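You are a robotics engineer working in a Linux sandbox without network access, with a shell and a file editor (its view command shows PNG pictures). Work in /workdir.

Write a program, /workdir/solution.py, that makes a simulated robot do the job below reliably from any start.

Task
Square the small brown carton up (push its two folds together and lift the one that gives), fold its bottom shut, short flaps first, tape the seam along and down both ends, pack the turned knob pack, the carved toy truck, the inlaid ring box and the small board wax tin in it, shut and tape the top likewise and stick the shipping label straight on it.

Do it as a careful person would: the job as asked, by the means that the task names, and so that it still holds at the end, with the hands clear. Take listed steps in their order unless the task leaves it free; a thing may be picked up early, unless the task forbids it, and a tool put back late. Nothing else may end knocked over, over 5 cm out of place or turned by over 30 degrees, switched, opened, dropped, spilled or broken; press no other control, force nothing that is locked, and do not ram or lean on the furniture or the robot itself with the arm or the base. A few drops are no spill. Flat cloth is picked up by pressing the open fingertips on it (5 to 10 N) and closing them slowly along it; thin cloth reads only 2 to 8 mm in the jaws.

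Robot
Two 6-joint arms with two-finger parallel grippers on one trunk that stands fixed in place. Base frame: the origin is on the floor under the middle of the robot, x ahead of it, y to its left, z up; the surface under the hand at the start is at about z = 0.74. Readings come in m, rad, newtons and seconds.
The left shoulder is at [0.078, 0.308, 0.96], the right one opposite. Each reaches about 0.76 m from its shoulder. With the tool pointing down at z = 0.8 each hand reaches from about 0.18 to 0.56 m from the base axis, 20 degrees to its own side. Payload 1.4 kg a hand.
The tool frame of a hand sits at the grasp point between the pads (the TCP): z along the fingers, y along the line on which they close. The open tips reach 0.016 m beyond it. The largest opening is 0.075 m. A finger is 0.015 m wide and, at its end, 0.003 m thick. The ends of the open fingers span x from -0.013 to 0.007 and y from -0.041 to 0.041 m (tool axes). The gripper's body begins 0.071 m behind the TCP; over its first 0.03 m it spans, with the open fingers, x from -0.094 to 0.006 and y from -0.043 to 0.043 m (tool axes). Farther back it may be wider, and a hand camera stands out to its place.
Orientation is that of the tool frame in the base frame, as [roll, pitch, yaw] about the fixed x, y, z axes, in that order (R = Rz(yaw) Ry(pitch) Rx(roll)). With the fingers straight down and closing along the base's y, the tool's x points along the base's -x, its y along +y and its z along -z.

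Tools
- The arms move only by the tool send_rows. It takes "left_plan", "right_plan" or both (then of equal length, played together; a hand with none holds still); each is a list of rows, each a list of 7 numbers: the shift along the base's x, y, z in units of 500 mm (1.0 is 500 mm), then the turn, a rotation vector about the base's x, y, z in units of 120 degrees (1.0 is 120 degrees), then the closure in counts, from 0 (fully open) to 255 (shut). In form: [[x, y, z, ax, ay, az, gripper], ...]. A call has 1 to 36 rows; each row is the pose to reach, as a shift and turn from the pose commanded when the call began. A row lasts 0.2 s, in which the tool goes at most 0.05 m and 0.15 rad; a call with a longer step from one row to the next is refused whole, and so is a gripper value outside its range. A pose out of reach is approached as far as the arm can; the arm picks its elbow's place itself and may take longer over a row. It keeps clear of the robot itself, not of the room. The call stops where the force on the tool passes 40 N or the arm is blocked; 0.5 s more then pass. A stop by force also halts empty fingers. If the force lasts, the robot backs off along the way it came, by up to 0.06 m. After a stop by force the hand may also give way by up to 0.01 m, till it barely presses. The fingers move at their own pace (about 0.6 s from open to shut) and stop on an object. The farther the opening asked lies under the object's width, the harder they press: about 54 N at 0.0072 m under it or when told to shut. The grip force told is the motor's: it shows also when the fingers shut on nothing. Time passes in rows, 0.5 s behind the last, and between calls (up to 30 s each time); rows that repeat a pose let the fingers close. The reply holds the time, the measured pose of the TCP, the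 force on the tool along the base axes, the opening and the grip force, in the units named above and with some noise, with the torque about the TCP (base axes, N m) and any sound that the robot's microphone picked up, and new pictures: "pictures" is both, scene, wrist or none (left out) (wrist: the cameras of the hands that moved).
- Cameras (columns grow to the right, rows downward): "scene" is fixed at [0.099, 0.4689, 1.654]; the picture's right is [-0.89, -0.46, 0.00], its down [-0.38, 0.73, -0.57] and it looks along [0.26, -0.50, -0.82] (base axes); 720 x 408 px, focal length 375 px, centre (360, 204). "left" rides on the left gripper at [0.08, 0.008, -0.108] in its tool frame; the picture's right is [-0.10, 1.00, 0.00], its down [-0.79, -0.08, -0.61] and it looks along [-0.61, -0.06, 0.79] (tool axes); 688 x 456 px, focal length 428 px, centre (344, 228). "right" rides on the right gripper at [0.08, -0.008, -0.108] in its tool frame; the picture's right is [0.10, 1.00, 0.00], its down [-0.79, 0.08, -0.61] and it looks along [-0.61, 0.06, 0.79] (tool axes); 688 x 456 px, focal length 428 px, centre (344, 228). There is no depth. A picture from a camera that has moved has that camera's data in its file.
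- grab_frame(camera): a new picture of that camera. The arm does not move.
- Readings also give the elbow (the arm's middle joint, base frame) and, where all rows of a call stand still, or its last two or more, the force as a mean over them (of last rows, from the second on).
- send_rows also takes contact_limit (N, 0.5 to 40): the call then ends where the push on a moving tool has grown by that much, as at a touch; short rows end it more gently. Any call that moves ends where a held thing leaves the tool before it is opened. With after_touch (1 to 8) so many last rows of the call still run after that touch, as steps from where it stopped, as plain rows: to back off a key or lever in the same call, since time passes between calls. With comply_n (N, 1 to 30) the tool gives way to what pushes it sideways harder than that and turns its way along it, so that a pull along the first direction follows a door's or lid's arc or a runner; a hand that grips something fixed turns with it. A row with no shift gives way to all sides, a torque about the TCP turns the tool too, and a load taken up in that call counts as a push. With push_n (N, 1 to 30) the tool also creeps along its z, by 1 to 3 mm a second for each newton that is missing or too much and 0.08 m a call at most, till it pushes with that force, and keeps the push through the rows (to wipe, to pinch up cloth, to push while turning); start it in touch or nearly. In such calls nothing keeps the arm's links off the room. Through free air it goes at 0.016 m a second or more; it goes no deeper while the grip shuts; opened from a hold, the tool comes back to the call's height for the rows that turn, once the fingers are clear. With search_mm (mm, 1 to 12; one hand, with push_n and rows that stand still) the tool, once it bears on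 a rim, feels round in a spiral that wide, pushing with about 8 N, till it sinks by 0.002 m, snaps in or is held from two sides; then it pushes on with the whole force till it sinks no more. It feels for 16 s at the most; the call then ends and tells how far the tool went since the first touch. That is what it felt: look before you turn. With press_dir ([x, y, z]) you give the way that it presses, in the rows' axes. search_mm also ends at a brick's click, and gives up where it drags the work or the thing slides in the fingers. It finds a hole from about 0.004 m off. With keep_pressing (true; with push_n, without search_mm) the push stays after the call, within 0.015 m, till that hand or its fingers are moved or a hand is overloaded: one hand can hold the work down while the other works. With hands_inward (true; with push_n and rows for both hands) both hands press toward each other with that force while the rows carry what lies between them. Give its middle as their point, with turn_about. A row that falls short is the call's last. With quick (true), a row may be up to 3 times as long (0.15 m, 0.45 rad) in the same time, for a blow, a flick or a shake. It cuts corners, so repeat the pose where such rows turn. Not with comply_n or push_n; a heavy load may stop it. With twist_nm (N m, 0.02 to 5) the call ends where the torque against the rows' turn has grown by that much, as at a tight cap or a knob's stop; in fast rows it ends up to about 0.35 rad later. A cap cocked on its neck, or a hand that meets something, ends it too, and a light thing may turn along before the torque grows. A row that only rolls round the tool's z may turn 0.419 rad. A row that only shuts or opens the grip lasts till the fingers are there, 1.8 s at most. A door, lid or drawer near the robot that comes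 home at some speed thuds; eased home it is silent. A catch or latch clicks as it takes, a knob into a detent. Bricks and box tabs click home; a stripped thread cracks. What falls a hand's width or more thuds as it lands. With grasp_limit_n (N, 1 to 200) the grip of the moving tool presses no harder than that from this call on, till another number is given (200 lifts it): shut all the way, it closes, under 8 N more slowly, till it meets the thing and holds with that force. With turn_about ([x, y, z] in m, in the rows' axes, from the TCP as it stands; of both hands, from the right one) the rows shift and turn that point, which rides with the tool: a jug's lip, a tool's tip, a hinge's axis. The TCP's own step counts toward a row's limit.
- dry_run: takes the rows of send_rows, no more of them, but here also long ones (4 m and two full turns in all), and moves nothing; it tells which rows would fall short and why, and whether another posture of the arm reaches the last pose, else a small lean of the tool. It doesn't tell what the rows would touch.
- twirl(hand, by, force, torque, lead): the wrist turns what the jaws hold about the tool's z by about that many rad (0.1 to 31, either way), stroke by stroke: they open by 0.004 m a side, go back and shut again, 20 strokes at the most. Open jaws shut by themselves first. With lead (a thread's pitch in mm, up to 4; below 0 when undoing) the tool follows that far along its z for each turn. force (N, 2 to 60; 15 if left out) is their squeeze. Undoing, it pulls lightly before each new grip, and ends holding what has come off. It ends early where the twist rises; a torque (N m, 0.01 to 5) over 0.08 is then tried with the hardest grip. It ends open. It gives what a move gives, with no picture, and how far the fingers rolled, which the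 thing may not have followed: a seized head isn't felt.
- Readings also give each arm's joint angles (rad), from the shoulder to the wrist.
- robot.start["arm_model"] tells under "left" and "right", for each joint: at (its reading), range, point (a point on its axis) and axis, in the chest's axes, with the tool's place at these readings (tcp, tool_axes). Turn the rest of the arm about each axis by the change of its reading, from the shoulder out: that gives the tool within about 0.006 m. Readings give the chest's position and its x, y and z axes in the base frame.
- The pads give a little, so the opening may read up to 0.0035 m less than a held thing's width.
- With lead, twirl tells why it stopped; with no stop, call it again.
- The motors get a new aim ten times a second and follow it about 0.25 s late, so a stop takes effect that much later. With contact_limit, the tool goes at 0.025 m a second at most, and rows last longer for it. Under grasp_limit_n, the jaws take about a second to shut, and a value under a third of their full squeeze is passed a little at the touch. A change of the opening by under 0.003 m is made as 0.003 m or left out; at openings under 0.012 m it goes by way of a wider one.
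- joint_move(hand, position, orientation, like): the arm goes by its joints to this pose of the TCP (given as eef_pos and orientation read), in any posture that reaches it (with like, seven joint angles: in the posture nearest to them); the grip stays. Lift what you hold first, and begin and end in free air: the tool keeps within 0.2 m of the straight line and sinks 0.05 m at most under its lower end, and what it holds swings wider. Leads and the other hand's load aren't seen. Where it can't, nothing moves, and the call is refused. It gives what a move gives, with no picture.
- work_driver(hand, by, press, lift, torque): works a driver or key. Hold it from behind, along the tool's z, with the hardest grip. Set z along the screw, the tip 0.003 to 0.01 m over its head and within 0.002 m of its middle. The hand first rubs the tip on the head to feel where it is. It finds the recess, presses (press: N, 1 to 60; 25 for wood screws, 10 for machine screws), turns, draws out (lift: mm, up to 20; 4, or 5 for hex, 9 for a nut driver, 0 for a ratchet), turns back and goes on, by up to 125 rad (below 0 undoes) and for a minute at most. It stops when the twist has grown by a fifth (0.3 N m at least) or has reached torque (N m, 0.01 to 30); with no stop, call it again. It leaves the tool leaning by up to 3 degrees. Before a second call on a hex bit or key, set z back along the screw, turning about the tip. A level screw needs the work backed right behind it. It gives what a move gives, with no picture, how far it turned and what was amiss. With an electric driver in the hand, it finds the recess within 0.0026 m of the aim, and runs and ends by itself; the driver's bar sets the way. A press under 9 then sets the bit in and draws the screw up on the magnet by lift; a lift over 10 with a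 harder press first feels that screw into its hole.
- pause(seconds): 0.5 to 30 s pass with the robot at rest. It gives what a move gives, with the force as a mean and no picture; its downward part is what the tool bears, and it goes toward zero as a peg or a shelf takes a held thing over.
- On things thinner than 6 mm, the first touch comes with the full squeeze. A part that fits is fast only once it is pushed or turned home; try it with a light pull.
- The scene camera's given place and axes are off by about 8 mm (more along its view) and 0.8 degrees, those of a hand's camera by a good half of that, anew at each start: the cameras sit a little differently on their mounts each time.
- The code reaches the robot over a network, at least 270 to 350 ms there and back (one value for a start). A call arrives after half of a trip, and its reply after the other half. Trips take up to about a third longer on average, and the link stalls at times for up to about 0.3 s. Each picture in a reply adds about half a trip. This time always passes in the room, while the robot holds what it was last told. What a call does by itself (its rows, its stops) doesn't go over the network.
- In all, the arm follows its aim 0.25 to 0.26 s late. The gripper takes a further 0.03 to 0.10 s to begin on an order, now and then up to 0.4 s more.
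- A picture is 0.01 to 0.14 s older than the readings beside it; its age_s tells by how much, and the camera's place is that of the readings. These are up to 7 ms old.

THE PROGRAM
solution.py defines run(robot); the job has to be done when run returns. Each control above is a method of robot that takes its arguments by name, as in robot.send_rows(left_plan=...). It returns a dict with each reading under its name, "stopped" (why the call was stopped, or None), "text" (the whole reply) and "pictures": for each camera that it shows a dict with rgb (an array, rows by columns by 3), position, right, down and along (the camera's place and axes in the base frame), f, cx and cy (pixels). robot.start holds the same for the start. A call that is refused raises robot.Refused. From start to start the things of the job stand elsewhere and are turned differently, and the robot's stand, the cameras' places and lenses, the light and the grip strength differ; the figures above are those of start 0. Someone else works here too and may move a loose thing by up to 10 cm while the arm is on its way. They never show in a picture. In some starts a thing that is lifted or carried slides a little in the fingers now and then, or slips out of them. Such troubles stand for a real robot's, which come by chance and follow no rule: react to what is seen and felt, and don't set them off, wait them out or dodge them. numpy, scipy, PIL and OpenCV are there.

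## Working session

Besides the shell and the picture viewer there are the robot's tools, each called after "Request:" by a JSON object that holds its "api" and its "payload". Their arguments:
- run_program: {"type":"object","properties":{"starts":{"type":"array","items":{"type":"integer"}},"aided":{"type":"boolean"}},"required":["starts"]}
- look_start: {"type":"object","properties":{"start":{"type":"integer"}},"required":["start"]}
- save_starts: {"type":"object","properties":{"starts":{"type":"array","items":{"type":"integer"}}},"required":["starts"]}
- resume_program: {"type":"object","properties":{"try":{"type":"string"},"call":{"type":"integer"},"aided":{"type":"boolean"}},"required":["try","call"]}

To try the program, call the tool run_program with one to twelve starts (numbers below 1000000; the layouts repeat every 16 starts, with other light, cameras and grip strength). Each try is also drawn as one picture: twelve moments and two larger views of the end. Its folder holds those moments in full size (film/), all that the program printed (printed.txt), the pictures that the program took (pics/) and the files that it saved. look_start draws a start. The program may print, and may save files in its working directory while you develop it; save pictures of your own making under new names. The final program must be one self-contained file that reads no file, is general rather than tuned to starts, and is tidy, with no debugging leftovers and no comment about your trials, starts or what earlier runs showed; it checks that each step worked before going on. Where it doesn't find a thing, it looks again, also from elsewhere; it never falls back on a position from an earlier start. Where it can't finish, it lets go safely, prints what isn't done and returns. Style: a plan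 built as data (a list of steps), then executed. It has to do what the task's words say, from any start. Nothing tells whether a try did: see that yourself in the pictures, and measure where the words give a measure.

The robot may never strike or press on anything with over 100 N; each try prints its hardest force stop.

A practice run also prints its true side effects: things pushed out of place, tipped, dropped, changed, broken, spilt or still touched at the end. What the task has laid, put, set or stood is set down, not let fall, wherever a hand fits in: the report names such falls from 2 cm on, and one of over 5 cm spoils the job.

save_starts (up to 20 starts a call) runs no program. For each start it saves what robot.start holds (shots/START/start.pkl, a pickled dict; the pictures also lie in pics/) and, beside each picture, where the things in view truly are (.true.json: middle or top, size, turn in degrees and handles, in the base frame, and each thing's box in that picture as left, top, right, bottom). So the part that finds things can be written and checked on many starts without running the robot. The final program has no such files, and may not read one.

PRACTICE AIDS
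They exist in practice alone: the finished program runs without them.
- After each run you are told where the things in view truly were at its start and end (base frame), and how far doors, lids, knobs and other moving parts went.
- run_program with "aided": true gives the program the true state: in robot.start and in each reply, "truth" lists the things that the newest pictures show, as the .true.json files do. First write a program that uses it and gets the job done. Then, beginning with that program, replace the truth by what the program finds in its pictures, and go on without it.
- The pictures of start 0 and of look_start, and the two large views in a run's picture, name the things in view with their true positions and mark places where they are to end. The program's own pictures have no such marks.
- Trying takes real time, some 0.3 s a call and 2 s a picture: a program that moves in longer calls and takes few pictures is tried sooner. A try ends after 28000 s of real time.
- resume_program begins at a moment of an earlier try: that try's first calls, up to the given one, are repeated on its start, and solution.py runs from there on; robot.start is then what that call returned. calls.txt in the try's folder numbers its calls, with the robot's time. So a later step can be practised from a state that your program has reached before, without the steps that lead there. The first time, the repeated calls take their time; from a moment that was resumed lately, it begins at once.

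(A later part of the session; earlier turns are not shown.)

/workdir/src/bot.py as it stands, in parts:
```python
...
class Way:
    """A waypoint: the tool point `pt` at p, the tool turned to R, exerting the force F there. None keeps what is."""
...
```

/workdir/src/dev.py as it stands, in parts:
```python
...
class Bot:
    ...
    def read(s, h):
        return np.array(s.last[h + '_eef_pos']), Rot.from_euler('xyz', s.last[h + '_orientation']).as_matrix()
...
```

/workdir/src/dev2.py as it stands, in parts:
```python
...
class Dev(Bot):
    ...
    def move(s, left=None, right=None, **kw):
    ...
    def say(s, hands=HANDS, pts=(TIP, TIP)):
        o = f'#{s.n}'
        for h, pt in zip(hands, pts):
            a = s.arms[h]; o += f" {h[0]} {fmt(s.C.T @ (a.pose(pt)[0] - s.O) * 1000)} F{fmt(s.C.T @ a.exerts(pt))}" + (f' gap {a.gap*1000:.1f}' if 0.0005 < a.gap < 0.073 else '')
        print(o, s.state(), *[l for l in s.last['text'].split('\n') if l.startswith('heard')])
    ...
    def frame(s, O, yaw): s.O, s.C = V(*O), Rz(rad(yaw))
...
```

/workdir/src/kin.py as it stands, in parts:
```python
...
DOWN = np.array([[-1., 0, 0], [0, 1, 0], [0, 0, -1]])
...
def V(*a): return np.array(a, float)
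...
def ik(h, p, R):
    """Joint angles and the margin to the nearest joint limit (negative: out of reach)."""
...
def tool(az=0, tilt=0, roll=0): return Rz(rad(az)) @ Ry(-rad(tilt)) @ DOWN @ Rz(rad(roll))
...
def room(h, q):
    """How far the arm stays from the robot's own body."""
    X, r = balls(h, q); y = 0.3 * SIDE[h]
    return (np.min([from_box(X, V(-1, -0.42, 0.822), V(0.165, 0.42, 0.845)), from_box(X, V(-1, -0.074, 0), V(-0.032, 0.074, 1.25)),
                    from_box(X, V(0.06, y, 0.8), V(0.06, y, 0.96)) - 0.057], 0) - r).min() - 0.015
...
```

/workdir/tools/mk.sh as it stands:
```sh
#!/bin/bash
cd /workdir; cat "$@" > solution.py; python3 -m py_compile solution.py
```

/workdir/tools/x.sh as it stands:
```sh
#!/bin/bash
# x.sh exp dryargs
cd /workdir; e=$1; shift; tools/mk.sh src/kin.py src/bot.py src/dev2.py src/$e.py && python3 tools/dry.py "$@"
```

```bash
cd /workdir; for e in e2 e3 e4; do echo "== $e"; cat src/$e.py | cut -c1-220; done; for r in 006 007 008 009 010; do echo "== $r"; grep -v '^ *$' runs/${r}_start9/printed.txt | cut -c1-170 | tail -9; done
```

```text
== e2
def run(robot):
    b = Bot(robot)
    rng = np.random.default_rng(1)
    b.go({'left': [(V(0.25, 0.42, 0.98), DOWN)], 'right': [(V(0.25, -0.45, 0.98), DOWN)]}, say=False)
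    b.pic('scene'); T = b.truth()
    t = T['carton inside']; C = V(*t['top'][:2], 0.75) + Rz(rad(t['yaw'])) @ V(0.075, 0.045, 0)
    for h, n, sg in (('right', 16, -1), ('left', 8, 1)):
        k = 0; tries = 0
        while k < n and tries < 3000:
            tries += 1
            az = rng.uniform(-100, 100); R = Rz(rad(az)) @ Rx(rad(rng.uniform(-25, 25))) @ tool(0, rng.uniform(-20, 35))
            d = R @ unit(V(-0.61, -0.06 * sg, 0.79) - 0.2 * V(-0.79, -0.08 * sg, -0.61))
            p = C - d * rng.uniform(0.3, 0.42) - R @ V(0.08, 0.008 * sg, -0.108)
            if p[2] < 0.88 or p[0] < 0.24 or p[0] > 0.5: continue
            try:
                b.mv(h, p, R, hold=2, pictures='wrist', say=False); k += 1
            except Unreach: pass
        b.mv(h, V(0.25, 0.44 * sg, 0.98), DOWN, say=False)
    b.save()
== e3
def make(robot): return Bot(robot, 9)
TIP = V(-0.003, 0, 0.016)
def main(b):
    C = Rz(rad(-95.2)); O = V(0.464, -0.133, 0.74)
    W = lambda x, y, z: O + C @ V(x, y, z)
    def hand(tilt, fwd): return C @ Ry(rad(tilt)) @ Rx(rad(fwd)) @ Rz(rad(90)) @ DOWN
    def tip(h, x, z, tilt, F=(0, 0)):
        R = hand(tilt, 12 if h == 'left' else 0); return (*lean(h, W(x, 0, z) - R @ TIP, R, (TIP, C @ V(F[0], 0, F[1]))), 255)
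    def both(l, r, **k):
        b.go({'left': [tip('left', *l)], 'right': [tip('right', *r)]}, say=False, **k); say()
    def say():
        o = f'#{b.n}'
        for h in HANDS:
            p, R = b.pose(h); o += f" {h[0]} {np.round(C.T @ (p + R @ TIP - O) * 1000)} F {np.round(C.T @ b.last[h + '_wrist_force'])}"
        print(o)
    both((-0.13, 0.10, -10), (0.275, 0.12, 5))
    both((-0.125, 0.01, -10), (0.275, 0.01, 5), step=0.02)
    both((-0.125, 0.0, -10, (0, -3)), (0.275, 0.0, 5, (0, -2)), step=0.01, hold=1)
    both((-0.113, 0.0, -10, (4, -3)), (0.263, 0.0, 5, (-4, -2)), step=0.01, hold=1)
    both((-0.113, 0.0, -10, (10, -3)), (0.263, 0.0, 5, (-10, 0)), step=0.01, hold=2)
    b.pic()
    for a0, a1 in [(2, 10), (10, 25), (25, 50)]:
        way = []
        for a in np.linspace(a0, a1, 6)[1:]:
            r = rad(a); f = 10 if a < 15 else 6 if a < 30 else 3
            way.append(tip('right', 0.113 + 0.148 * math.cos(r), 0.148 * math.sin(r) - 0.004, min(5 + a, 40), (-f, 2)))
        b.go({'right': way}, step=0.01, hold=1, say=False); say()
        b.pic()
== e4
def make(robot): return Bot(robot, 9)
ROLLER = V(-0.231, -0.034, -0.004)
def gun(x, z, incl):
    R = Rx(rad(85)) @ DOWN @ Rz(rad(incl))
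    p = V(x, 0, z) - R @ ROLLER
    p[1] = -0.3 + (R @ TCP_OFF)[1]
    return p, R
def main(b):
    b.mv('left', V(0.25, 0.42, 0.98), DOWN, say=False)
    g = V(0.396, -0.530, 0.765)
    b.mv('right', g + V(0, 0, 0.1), DOWN, 90, hold=1)
    b.mv('right', g, step=0.02, hold=1); b.settle('right', g, DOWN, 1)
    b.mv('right', g=255, hold=4)
    b.mv('right', g + V(0, 0, 0.15), step=0.015, hold=3, pictures='wrist')
    b.pic()
    p, R = gun(0.56, 0.86, 25)
    b.jmv('right', p, R, 30, step=0.02, turn=0.07, hold=3, pictures='wrist')
    b.pic()
    b.mv('right', *gun(0.56, 0.80, 25), step=0.01, hold=2)
    b.mv('right', *gun(0.56, 0.77, 25), step=0.005, hold=2)
    b.mv('right', *gun(0.56, 0.75, 25), step=0.005, hold=2, pictures='wrist')
    b.pic()
    b.mv('right', *gun(0.50, 0.75, 25), step=0.008, hold=2)
    b.mv('right', *gun(0.44, 0.75, 25), step=0.008, hold=2, pictures='wrist')
    b.pic()
    b.mv('right', *gun(0.43, 0.83, 25), step=0.008, hold=2, pictures='wrist')
    b.pic()
    for a in (50, 75, 100):
        b.go({'right': [gun(0.43, 0.83, k) for k in np.linspace(a - 25, a, 6)[1:]]}, hold=2)
        b.pic()
== 006
#19 r p[449 -262 886] e[-1 -3 -6] r[-0 1 0] F[1 -1 -2] gap 0.0/42
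#19 l p[484 -4 786] e[12 11 32] r[-1 -1 1] F[-5 8 10] gap 0.0/43
#20 pic lW=2 lt=0 bW=178 lb=0 ft=0 rW=2 bb=0 bt=0 |carton [0.465, -0.118, 0.742] -96.0 0 |inside [0.421, -0.114, 0.818] -96.0 
#21 r p[454 -214 878] e[-0 -4 -7] r[-0 1 0] F[3 -1 -0] gap 0.0/42
#21 l p[484 -4 786] e[12 11 32] r[-1 -1 1] F[-6 8 10] gap 0.0/44
#22 pic lW=2 lt=0 bW=178 lb=0 ft=0 rW=2 bb=0 bt=0 |carton [0.465, -0.118, 0.742] -96.0 0 |inside [0.421, -0.114, 0.818] -96.0 
#23 r p[446 -306 888] e[1 4 3] r[0 -0 -0] F[-1 2 -1] gap 0.0/42
#24 pic lW=2 lt=0 lb=0 bW=178 rW=2 ft=0 fb=0 rt=-0 |carton [0.465, -0.118, 0.742] -96.0 0 |inside [0.421, -0.114, 0.818] -96.0 
#26 pic lW=2 lt=0 lb=0 bW=178 rW=2 ft=0 fb=0 rt=-0 |carton [0.465, -0.118, 0.742] -96.0 0 |inside [0.421, -0.114, 0.818] -96.0 
== 007
#16 pic fb=0 lb=0 bb=0 lW=2 bW=178 lt=0 ft=0 bt=0 |carton [0.464, -0.133, 0.742] -95.0 0 |gun [0.335, -0.144, 0.86] -2.0 84
#17 r p[228 -133 948] e[-7 -1 -10] r[-2 5 0] F[-1 0 -5] gap 21.8/57
#18 pic fb=0 lb=0 bb=0 lW=2 bW=178 lt=0 ft=0 bt=0 |carton [0.464, -0.133, 0.742] -95.0 0 |inside [0.419, -0.129, 0.818] -95.0  |gun [0.309, -0.144, 0.922] -3.0 82
#19 r p[303 -131 1012] e[-5 0 -16] r[-3 4 -0] F[-2 1 -4] gap 21.8/57
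#20 pic lb=0 fb=0 bb=0 lW=2 bW=178 lt=0 ft=0 bt=0 |carton [0.464, -0.133, 0.742] -95.0 0 |gun [0.367, -0.147, 0.956] -10.0 82
#21 r p[400 -131 1046] e[-3 0 -14] r[-3 3 0] F[-3 1 -4] gap 21.8/57
#22 pic lb=0 fb=0 lW=2 bb=0 lt=0 bW=178 ft=0 bt=0 |carton [0.464, -0.133, 0.742] -95.0 0 |gun [0.437, -0.149, 0.97] -31.0 83
#23 r p[501 -129 1033] e[-3 1 -18] r[-3 2 -0] F[-1 1 -4] gap 21.8/57
#24 pic lW=2 lt=0 ft=0 lb=0 fb=0 bW=178 bt=0 bb=0 |carton [0.464, -0.133, 0.742] -95.0 0 |inside [0.419, -0.129, 0.818] -95.0  |gun [0.503, -0.15, 0.947] -151.0 83
== 008
   roller [ 482. -152.  756.]
#26 r p[363 -132 980] e[5 -3 18] r[5 -6 -0] F[2 -0 4] gap 21.8/57
   roller [ 426. -152.  756.]
#27 pic 
#28 r p[362 -131 983] e[-3 1 -14] r[-1 5 0] F[-0 0 -5] gap 21.8/57
   roller [ 425. -153.  759.]
#29 r p[261 -131 1020] e[-2 1 -13] r[-3 5 0] F[1 0 -4] gap 21.8/57
   roller [ 398. -156.  832.]
#30 pic 
== 009
#15 r p[197 -109 904] e[10 -0 5] r[5 -10 0] F[0 0 2] gap 21.8/57
   roller [375. -96. 754.]
#16 r p[198 -108 904] e[-3 -1 -6] r[-2 3 -0] F[-0 -0 -3] gap 21.8/57
   roller [382. -95. 760.]
#17 r p[194 -109 987] e[-7 -2 -12] r[-3 4 0] F[0 0 -5] gap 21.8/57
   roller [376. -97. 841.]
#18 pic 
#19 r p[292 -395 944] e[-8 5 -6] r[1 3 -0] F[-3 2 -5] gap 21.8/57
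#20 pic 
== 010
#4 l [-107.   -4.    2.] F [-8. -7.  4.] r [267.   1.   4.] F [6. 3. 4.]
#5 l [-104.   -3.    4.] F [-11.  -2.   3.] r [265.   0.   4.] F [12.  1.  3.]
#6 pic lW=2 bW=178 lt=0 lb=0 bb=0 ft=0 fb=0 bt=0 |carton [0.463, -0.139, 0.742] -95.0 0 |inside [0.419, -0.135, 0.818] -95.0  |gun [0.476, -0.512, 0.769] 0.0 0
#7 l [-104.   -3.    4.] F [-11.  -1.   3.] r [263.   0.  20.] F [11. -1. -1.]
#8 pic lW=2 bW=178 lt=0 lb=0 bb=0 ft=0 fb=0 bt=0 |carton [0.463, -0.139, 0.746] -95.0 2 |inside [0.419, -0.132, 0.823] -95.0  |gun [0.476, -0.512, 0.769] 0.0 0
#9 l [-104.   -3.    4.] F [-11.  -2.   3.] r [258.   4.  64.] F [ 7. -3.  1.]
#10 pic lW=2 lt=0 lb=0 bW=178 ft=0 fb=0 bb=0 bt=0 |carton [0.464, -0.138, 0.759] -95.0 9 |inside [0.421, -0.123, 0.835] -95.0  |gun [0.476, -0.512, 0.769] 0.0 0
#11 l [-105.   -3.    4.] F [-12.  -0.   3.] r [246.   9. 107.] F [14.  2.  2.]
#12 pic lW=2 lt=0 lb=0 bW=178 ft=0 fb=0 bb=0 bt=0 |carton [0.466, -0.136, 0.772] -94.0 16 |inside [0.423, -0.112, 0.846] -94.0  |gun [0.476, -0.512, 0.769] 0.0 0
```

```bash
cd /workdir; for r in 011 013 014 015 016 017; do echo "== $r"; sed -n '/^def make/,$p' runs/${r}_start9/solution.py | cut -c1-200 | tail -14; grep -v '^ *$' runs/${r}_start9/printed.txt | sed 's/|inside.*//' | cut -c1-150 | tail -12; done
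```

```text
== 011
    def hand(tilt, fwd): return C @ Ry(rad(tilt)) @ Rx(rad(fwd)) @ Rz(rad(90)) @ DOWN
    def tip(h, x, z, tilt, F=(0, 0)):
        R = hand(tilt, 12 if h == 'left' else 0); return (*lean(h, W(x, 0, z) - R @ TIP, R, (TIP, C @ V(F[0], 0, F[1]))), 255)
    def both(l, r, **k):
        b.go({'left': [tip('left', *l)], 'right': [tip('right', *r)]}, say=False, **k); say()
    def say():
        o = f'#{b.n}'
        for h in HANDS:
            p, R = b.pose(h); o += f" {h[0]} {np.round(C.T @ (p + R @ TIP - O) * 1000)} F {np.round(C.T @ b.last[h + '_wrist_force'])}"
        T = b.truth(b.last)
        print(o, [(n[7:], t['now']) for n, t in T.items() if 'wall' in n and 'now' in t], T.get('carton', {}).get('tilt'))
    for f in (2, -2, 12, 18, 24, 30, 35):
        both((-0.110, 0.0, -10, (max(f, 4), -3 - f * 0.15)), (0.256, 0.06, 30, (-f, -f * 0.15)), step=0.01, hold=1)
        if f in (-2, 35): b.pic()
#10 l [-107.   -4.    3.] F [-6. -3.  3.] r [261.   1.  57.] F [-0. -4. -0.] [('left wall', 2.0), ('back wall', 178.0)] 8
#11 l [-104.   -3.    3.] F [-4. -2.  2.] r [268.   1.  58.] F [ 0. -0. -1.] [('left wall', 2.0), ('back wall', 178.0)] 8
#12 pic lW=2 lt=0 lb=0 bW=178 ft=0 fb=0 bb=0 bt=0 |carton [0.463, -0.142, 0.757] -95.0 8 
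#13 l [-100.   -3.    4.] F [-13.  -3.   5.] r [262.   1.  58.] F [13. -1.  1.] [('left wall', 2.0), ('back wall', 178.0)] 8
#14 l [-97.  -3.   4.] F [-19.  -2.   5.] r [260.   1.  57.] F [20. -1.  3.] [('left wall', 2.0), ('back wall', 178.0)] 8
  NOTE ['stops so far: 1', 'stopped in row 6 (left hand): the arm was blocked (hand on something outside); the commanded pose is now the measured one'
#15 l [-102.   -7.    4.] F [-3. -4.  1.] r [273.   6.  48.] F [0. 1. 0.] [('left wall', 2.0), ('back wall', 178.0)] 0
  NOTE ['stops so far: 1']
#16 l [ 83. -60.  65.] F [-4. -4. -0.] r [106. -27. 107.] F [0. 1. 0.] [('left wall', 2.0), ('back wall', 178.0)] 0
  NOTE ['stops so far: 1']
#17 l [104. -75.  77.] F [-4. -1.  1.] r [ 89. -33. 113.] F [ 2. -2.  0.] [('left wall', 2.0), ('back wall', 178.0)] 0
#18 pic fb=0 lb=0 lW=2 bb=0 bW=178 ft=-0 lt=0 bt=0 |carton [0.459, -0.185, 0.742] -94.0 0 
== 013
def main(b):
    b.frame((0.464, -0.133, 0.74), -95.2); W, F = b.W, b.F
    Rl = tool(-45, 22, 0); Rr = tool(-5, 3, 0)
    b.move(left=Way(W(-60, -10, 90), Rl, 255), right=Way(W(170, -150, 90), Rr, 255))
    b.move(left=Way(W(-60, -10, 25)), right=Way(W(170, -145, 20)), step=0.02)
    b.settle('left', 'right')
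    b.move(left=Way(W(-60, -10, 9), F=(0, 0, -6)), right=Way(W(170, -140, 3)), step=0.01, hold=1)
    b.move(right=Way(W(170, -131, 3), F=F(0, 3, 0)), step=0.005, hold=1)
    arc = lambda a, f: Way(W(170, -56 - 75 * math.cos(rad(a)), 3 + 75 * math.sin(rad(a))), F=F(0, f * math.cos(rad(a)), -f * math.sin(rad(a)) * 0.5))
    b.move(right=[arc(a, 3) for a in (8, 16)], step=0.005, hold=1)
    b.move(right=[arc(a, 2) for a in (24, 32, 40)], step=0.005, hold=1)
    b.pic('right')
    b.move(right=Way(W(170, -160, 60)), step=0.01, hold=3)
    b.pic('right')
#1 l [-59 -7 94] F[1 2 1] r [172 -151 90] F[-1 0 2] lW=2 c[464 -133 742] -95 t0
#2 l [-59 -10 27] F[-2 -2 1] r [172 -148 21] F[-1 -0 1] lW=2 c[464 -133 742] -95 t0
#3 l [-59 -11 24] F[-3 -4 -1] r [169 -144 18] F[0 -1 -0] lW=2 c[464 -133 742] -95 t0
#4 l [-60 -9 26] F[-2 -3 1] r [170 -144 20] F[-0 2 -2] lW=2 c[464 -133 742] -95 t0
#5 l [-62 -14 11] F[1 1 13] r [170 -139 3] F[-1 -2 1] lW=2 c[464 -133 742] -95 t0
#6 r [171 -127 6] F[1 -5 3] bb=0 lW=2 c[468 -133 742] -93 t0
#7 r [169 -103 27] F[-1 -0 -1] lW=2 c[470 -133 742] -92 t0
#8 r [170 -100 54] F[0 -0 -1] lW=2 c[470 -133 742] -92 t0
#10 r [170 -158 58] F[0 2 -1] lW=2 c[470 -133 742] -92 t0
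== 014
    b.move(left=Way(W(20, -140, 90), Rl, 255), right=Way(W(280, -100, 90), Rr, 255))
    b.move(left=Way(W(20, -140, 15)), right=Way(W(280, -100, 15)), step=0.02)
    b.move(left=Way(W(20, -140, -3), F=(0, 0, -1)), right=Way(W(280, -100, -3), F=(0, 0, -1)), step=0.005, hold=1)
    z = (b.left.pose()[0][2] - TABLE) * 1000; zr = (b.right.pose()[0][2] - TABLE) * 1000
    b.move(left=Way(W(20, -140, z + 7)), right=Way(W(280, -100, zr + 3)), step=0.005)
    b.settle('left')
    b.move(left=Way(W(20, -122, z + 7)), step=0.004)
    b.pic('left')
    b.move(left=Way(W(20, -122, z + 3), F=(0, 0, -7)), step=0.004, hold=2)
    b.move(right=Way(W(260, -100, zr + 3), F=F(-3, 0, 0)), step=0.005, hold=1)
    arc = lambda a, f: Way(W(110 + 150 * math.cos(rad(a)), -100, zr + 3 + 150 * math.sin(rad(a - 2))), F=F(-f, 0, 1))
    b.move(right=[arc(a, 3) for a in (5, 10)], step=0.005, hold=1)
    b.move(right=[arc(a, 3) for a in (15, 20)], step=0.005, hold=1)
    b.pic('left')
#1 l [20 -140 92] F[-6 -2 0] r [280 -100 88] F[-2 -3 1] lW=2 c[464 -133 742] -95 t0
#2 l [22 -141 18] F[-0 -0 1] r [280 -102 16] F[-1 0 1] lW=2 c[464 -133 742] -95 t0
#3 l [20 -143 7] F[-3 -3 6] r [281 -101 3] F[-0 -1 7] lW=2 c[464 -133 742] -95 t0
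#4 l [20 -142 12] F[-3 -2 -1] r [280 -103 5] F[-1 -1 -1] lW=2 c[464 -133 742] -95 t0
#5 l [20 -140 11] F[2 1 -1] lW=2 c[464 -133 742] -95 t0
#6 l [18 -140 14] F[-1 0 -1] lW=2 c[464 -133 742] -95 t0
#7 l [19 -120 19] F[-3 -2 1] lW=2 c[464 -133 742] -95 t0
#9 l [20 -123 15] F[0 -1 12] lb=0 lW=2 c[464 -133 742] -95 t0
#10 r [258 -103 4] F[6 1 1] lb=0 lW=2 c[464 -133 742] -95 t0
#11 r [244 -105 29] F[1 -1 -1] bb=-1 ft=0 lb=0 lW=2 c[465 -131 742] -95 t0
#12 r [237 -103 55] F[-0 0 -2] bb=-1 ft=0 lb=0 lW=2 c[465 -131 742] -95 t0
== 015
    b.frame((0.464, -0.133, 0.74), -95.2); W, F = b.W, b.F
    z = (b.left.pose()[0][2] - TABLE) * 1000; zr = (b.right.pose()[0][2] - TABLE) * 1000
    b.move(left=Way(W(25, -123, z - 1)), right=Way(W(280, -100, zr + 3)), step=0.004)
    y = (b.C.T @ (b.left.pose()[0] - b.O))[1] * 1000
    b.move(left=Way(W(25, y, z + 6)), step=0.004); b.settle('left', tol=0.002, tries=3)
    b.move(left=Way(W(25, y + 6, z + 6)), step=0.004); b.settle('left', tol=0.002, tries=3)
    b.pic('left')
    b.move(left=Way(W(25, y + 6, z + 3), F=(0, 0, -5)), step=0.004, hold=2)
    b.move(right=Way(W(260, -100, zr + 3), F=F(-3, 0, 0)), step=0.005, hold=1)
    arc = lambda a, f: Way(W(110 + 150 * math.cos(rad(a)), -100, zr + 3 + 150 * math.sin(rad(a - 2))), F=F(-f, 0, 1))
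    b.move(right=[arc(a, 4) for a in (3, 5)], step=0.003, hold=1)
    b.move(right=[arc(a, 3) for a in (10,)], step=0.005, hold=1)
    b.move(right=[arc(a, 3) for a in (15, 20)], step=0.005, hold=1)
    b.pic('left')
#4 l [23 -128 7] F[-6 -4 1] r [280 -103 5] F[-1 -0 -1] lW=2 c[470 -136 742] -96 t0
#5 l [24 -130 9] F[6 3 -3] lW=2 c[470 -136 742] -96 t0
#6 l [22 -130 9] F[2 1 -0] lW=2 c[470 -136 742] -96 t0
#7 l [22 -128 12] F[-1 0 -1] lW=2 c[470 -136 742] -96 t0
#8 l [25 -129 13] F[-1 -1 0] lW=2 c[470 -136 742] -96 t0
#9 l [26 -123 17] F[-2 -3 0] lW=2 c[471 -136 742] -96 t0
#10 l [24 -120 13] F[-4 -2 1] lW=2 c[473 -136 742] -97 t0
#12 l [24 -123 9] F[-2 -2 8] lW=2 c[473 -136 742] -97 t0
#13 r [255 -103 6] F[4 2 0] lW=2 c[474 -134 742] -97 t0
#14 r [253 -102 12] F[4 0 -2] lW=4 c[475 -132 742] -97 t0
#15 r [252 -101 27] F[3 0 -3] fb=-1 lW=9 c[475 -132 742] -96 t0
#16 r [247 -101 50] F[2 -0 -3] bb=-1 fb=-1 lW=18 c[475 -132 742] -96 t0
== 016
def make(robot): return Dev(robot, 9, ('015_start9', 16))
def main(b):
    b.frame((0.475, -0.132, 0.74), -96); W, F = b.W, b.F
    Rr = b.C @ Ry(rad(25)) @ Rz(rad(90)) @ DOWN
    def arc(a, f=0, y=-30, out=0):
        r = rad(a); return Way(W(110 + 150 * math.cos(r) + (6 + out) * math.sin(r) - 4, y, max(4, 3 + 150 * math.sin(r) - out * math.cos(r) - 18)), Rr, F=F(-f * math.sin(r) - f * 0.5, 0, f * math.cos(
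    b.move(right=Way(W(275, -100, 40)), step=0.01, hold=4)
    b.move(right=[Way(W(275, -30, 10), Rr), arc(10, 0)], step=0.015, hold=1)
    last = 10
    for top in (45, 90, 105, 125):
        b.move(right=[arc(a, 2) for a in np.arange(last, top + 1, 5)], step=0.015, hold=2)
        b.move(right=[arc(a, 0) for a in np.arange(top, top - 36, -5)], step=0.015, hold=4)
        last = top - 35
    b.pic()
#17 r [275 -100 40] F[-1 -3 1] bb=-1 lW=2 c[475 -132 742] -96 t0
#18 r [261 -30 8] F[3 3 0] bb=-1 lW=2 c[475 -132 742] -96 t0
#19 r [223 -20 90] F[5 1 -1] bb=-1 lW=36 c[478 -122 742] -94 t0
#20 r [257 -33 10] F[-1 -0 2] bb=-1 lW=8 c[478 -122 742] -94 t0
#21 r [171 -22 124] F[18 2 1] bb=14 fb=4 lb=-1 lt=2 lW=38 c[485 -85 758] -89 t8
#22 r [200 -26 109] F[-1 -1 0] bb=1 fb=1 ft=0 lb=-1 lW=9 c[486 -82 742] -93 t0
#23 r [58 -30 135] F[-0 -1 1] bb=1 fb=1 ft=0 lb=-1 lW=9 c[486 -82 742] -93 t0
#24 r [163 -30 127] F[-1 -3 0] bb=1 fb=1 ft=0 lb=-1 lW=9 c[486 -82 742] -93 t0
#25 r [18 -33 114] F[5 -1 2] bb=1 fb=1 ft=0 lb=-1 lW=9 c[486 -82 742] -93 t0
#26 r [113 -29 133] F[-1 1 -1] bb=1 fb=1 ft=0 lb=-1 lW=9 c[486 -82 742] -93 t0
== 017
    b.frame((0.478, -0.122, 0.74), -94); W, F = b.W, b.F
    Rr = b.C @ Ry(rad(25)) @ Rz(rad(90)) @ DOWN
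    Rl = b.C @ Rx(rad(48)) @ Ry(rad(-25)) @ DOWN
    def arc(a, f=0, y=-30, out=0):
        r = rad(a); return Way(W(110 + 150 * math.cos(r) + (6 + out) * math.sin(r) - 4, y, max(4, 3 + 150 * math.sin(r) - out * math.cos(r) - 18)), Rr, F=F(-f * math.sin(r) - f * 0.5, 0, f * math.cos(
    b.move(left=[Way(W(40, -135, 25)), Way(W(45, -135, 18), Rl), Way(W(45, -112, 16))], step=0.01)
    b.move(left=Way(W(45, -112, 8), F=(0, 0, -8)), step=0.005, hold=1)
    last = 10
    for top in (60, 90, 105, 125):
        b.move(right=[arc(a, 2) for a in np.arange(last, top + 1, 5)], step=0.015, hold=2)
        if top == 90: b.pic()
        b.move(right=[arc(a, 0) for a in np.arange(top, top - 41, -5)], step=0.015, hold=4)
        last = top - 40
    b.pic()
#21 l [46 -112 16] F[1 0 -0] bb=-1 lW=8 rb=1 c[486 -124 742] -94 t0
  NOTE chest axes: [[1.0, 0.0, 0.0002], [0.0, 1.0, -0.0001], [-0.0002, 0.0001, 1.0]]
#22 l [48 -114 9] F[-2 -4 11] bb=-1 lW=8 rb=1 c[486 -124 742] -94 t0
#23 r [187 -32 118] F[4 -1 0] bb=-1 lW=57 rb=1 c[487 -118 742] -92 t0
#24 r [252 -29 37] F[-0 0 0] bb=-1 lW=19 rb=1 c[488 -118 742] -92 t0
#25 r [107 -34 134] F[2 3 -0] bb=-1 lW=91 rb=1 c[488 -118 742] -92 t0
#27 r [209 -28 100] F[-0 -2 0] bb=-1 lW=48 rb=1 rW=48 c[488 -118 742] -92 t0
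#28 r [65 -33 129] F[2 1 1] bb=-1 lW=110 rb=1 rW=110 c[488 -118 742] -92 t0
#29 r [176 -30 121] F[-2 -3 -0] bb=-1 lW=63 rb=1 rW=63 c[488 -118 742] -92 t0
#30 r [24 -37 111] F[3 -1 3] bb=-1 bt=-6 fb=2 lt=12 lW=130 rb=0 rW=130 c[489 -120 744] -93 t2
#31 r [126 -30 132] F[0 -2 -1] bb=-1 bt=-1 lt=1 lW=85 rW=85 c[489 -120 742] -93 t0
```

```bash
cd /workdir; cat > src/e32.py <<'EOF'
def make(robot): return Dev(robot, 9)
def main(b):
    W, F = b.W, b.F
    def fr(): b.frame((*b.T['carton']['centre'][:2], 0.74), b.T['carton']['yaw'])
    b.quiet = True; b.move(left=Way(V(0.3, 0.2, 0.95), tool(-30, 20), joints=True), right=Way(V(0.36, -0.36, 0.9), DOWN, 255, joints=True)); fr()
    b.move(right=Way(W(185, 10, 30), tool(0, 5)), hold=1)
    b.move(right=Way(W(185, 10, 9), F=(0, 0, -10)), step=0.01, hold=1)
    for tilt, roll, fz, x in ((48, 90, 1, 70), (40, 90, 1, 70), (55, 90, 0, 70), (40, 70, 1, 70), (45, 110, 1, 70), (48, 90, -1, 70), (48, 90, 1, 25)):
        fr(); R = b.C @ tool(60, tilt, -roll); print('--', tilt, roll, fz, x); b.quiet = True
        b.move(left=Way(W(x - 8, -146, 40), R, 255, joints=True), hold=1)
        b.move(left=Way(W(x - 8, -142, 0), F=(0, 0, -2)), step=0.012, hold=1); b.say(['left']); b.quiet = False
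        b.move(left=Way(W(x, -122, 2), F=F(0, 2, -fz)), right=Way(F=F(0, -1, -10)), step=0.005, hold=1)
        b.move(left=Way(W(x, -110, 3), F=F(0, 5, -fz)), right=Way(F=F(0, -3, -10)), step=0.005, hold=1); b.quiet = True
        b.move(left=[Way(W(x - 8, -146, 6)), Way(W(x - 8, -146, 40))], right=Way(F=F(0, 0, -10)), step=0.012)
EOF
tools/x.sh e32 9
```

```text
  TIGHT left -0.004   TIG
  TIGHT left -0.005 #5 l 
  TIGHT left -0.004 -- 40
  TIGHT left -0.016   TIG
  TIGHT left -0.011 #15 l
  TIGHT left -0.016 -- 40
  TIGHT left -0.011   TIG
  TIGHT left -0.009 #20 l
  TIGHT left -0.011 -- 45
-- 45 110 1 70
TROUBLE the left arm cannot reach [ 0.313 -0.182  0.78 ] [ 1.16  0.75  1.97 -0.28  1.95  2.33]
```

```bash
cd /workdir; python3 - <<'EOF'
for f in ('kin','shape'): exec(open(f'/workdir/src/{f}.py').read())
TIP = V(-0.002, 0, 0.016)
for p in ((0.313,-0.182),(0.28,-0.2),(0.26,-0.225),(0.35,-0.22)):
  for az in (-35,-50,-65):
    o=f'{p} {az}: '
    for tilt in (40,50):
      for roll in (90,-90):
        R=tool(az,tilt,roll); q,m=ik('left',V(*p,.742)-R@TIP,R); o+=f' | {tilt} {roll} m{m:.2f} room {room("left",q)*1000:.0f}'
    print(o)
EOF
```

```text
(0.313, -0.182) -35:  | 40 90 m1.04 room -4 | 40 -90 m0.08 room 1 | 50 90 m0.99 room -33 | 50 -90 m0.12 room -12
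(0.313, -0.182) -50:  | 40 90 m0.77 room 5 | 40 -90 m0.35 room -1 | 50 90 m0.74 room -20 | 50 -90 m0.37 room -11
(0.313, -0.182) -65:  | 40 90 m0.52 room 20 | 40 -90 m0.61 room 5 | 50 90 m0.51 room 3 | 50 -90 m0.60 room -1
(0.28, -0.2) -35:  | 40 90 m0.97 room -31 | 40 -90 m0.00 room -32 | 50 90 m0.97 room -46 | 50 -90 m0.05 room -35
(0.28, -0.2) -50:  | 40 90 m0.84 room -23 | 40 -90 m0.28 room -34 | 50 90 m0.80 room -36 | 50 -90 m0.31 room -35
(0.28, -0.2) -65:  | 40 90 m0.58 room -13 | 40 -90 m0.54 room -28 | 50 90 m0.57 room -27 | 50 -90 m0.54 room -34
(0.26, -0.225) -35:  | 40 90 m0.75 room -43 | 40 -90 m-0.05 room -43 | 50 90 m0.93 room -59 | 50 -90 m-0.01 room -35
(0.26, -0.225) -50:  | 40 90 m0.89 room -41 | 40 -90 m0.23 room -43 | 50 90 m0.84 room -55 | 50 -90 m0.26 room -35
(0.26, -0.225) -65:  | 40 90 m0.63 room -29 | 40 -90 m0.49 room -43 | 50 90 m0.61 room -37 | 50 -90 m0.49 room -35
(0.35, -0.22) -35:  | 40 90 m0.62 room 25 | 40 -90 m0.11 room 38 | 50 90 m0.87 room -1 | 50 -90 m0.15 room 25
(0.35, -0.22) -50:  | 40 90 m0.74 room 36 | 40 -90 m0.37 room 36 | 50 90 m0.71 room 15 | 50 -90 m0.39 room 26
(0.35, -0.22) -65:  | 40 90 m0.49 room 54 | 40 -90 m0.62 room 42 | 50 90 m0.49 room 39 | 50 -90 m0.61 room 36
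```

```bash
cd /workdir; ls; ls src tools; wc -l src/*.py; cat tools/x.sh
```

```text
__pycache__
pics
runs
shots
solution.py
src
start0
tools
src:
base0.py
bot.py
dev.py
dev2.py
e1.py
e10.py
e11.py
e12.py
e13.py
e14.py
e15.py
e16.py
e17.py
e18.py
e19.py
e2.py
e20.py
e21.py
e22.py
e23.py
e24.py
e25.py
e26.py
e27.py
e28.py
e29.py
e3.py
e30.py
e31.py
e32.py
e4.py
e5.py
e6.py
e7.py
e8.py
e9.py
kin.py
shape.py
vis0.py

tools:
ba.py
body.py
cal1.py
cal2.py
common.py
crop.py
dry.py
fr.py
heard.py
lay.py
mk.sh
pnp.py
sheet.py
top.py
truth.py
x.sh
  122 src/base0.py
  101 src/bot.py
   94 src/dev.py
   91 src/dev2.py
   28 src/e1.py
   25 src/e10.py
   19 src/e11.py
   25 src/e12.py
   25 src/e13.py
   24 src/e14.py
   13 src/e15.py
   25 src/e16.py
   14 src/e17.py
    5 src/e18.py
   13 src/e19.py
   19 src/e2.py
   21 src/e20.py
   19 src/e21.py
   20 src/e22.py
   19 src/e23.py
   22 src/e24.py
   12 src/e25.py
   30 src/e26.py
   23 src/e27.py
   17 src/e28.py
   20 src/e29.py
   28 src/e3.py
   27 src/e30.py
   23 src/e31.py
   14 src/e32.py
   30 src/e4.py
   16 src/e5.py
   19 src/e6.py
   27 src/e7.py
   17 src/e8.py
   24 src/e9.py
   79 src/kin.py
   23 src/shape.py
   75 src/vis0.py
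 1248 total
#!/bin/bash
# x.sh exp dryargs
cd /workdir; e=$1; shift; tools/mk.sh src/kin.py src/bot.py src/dev2.py src/$e.py && python3 tools/dry.py "$@"
```

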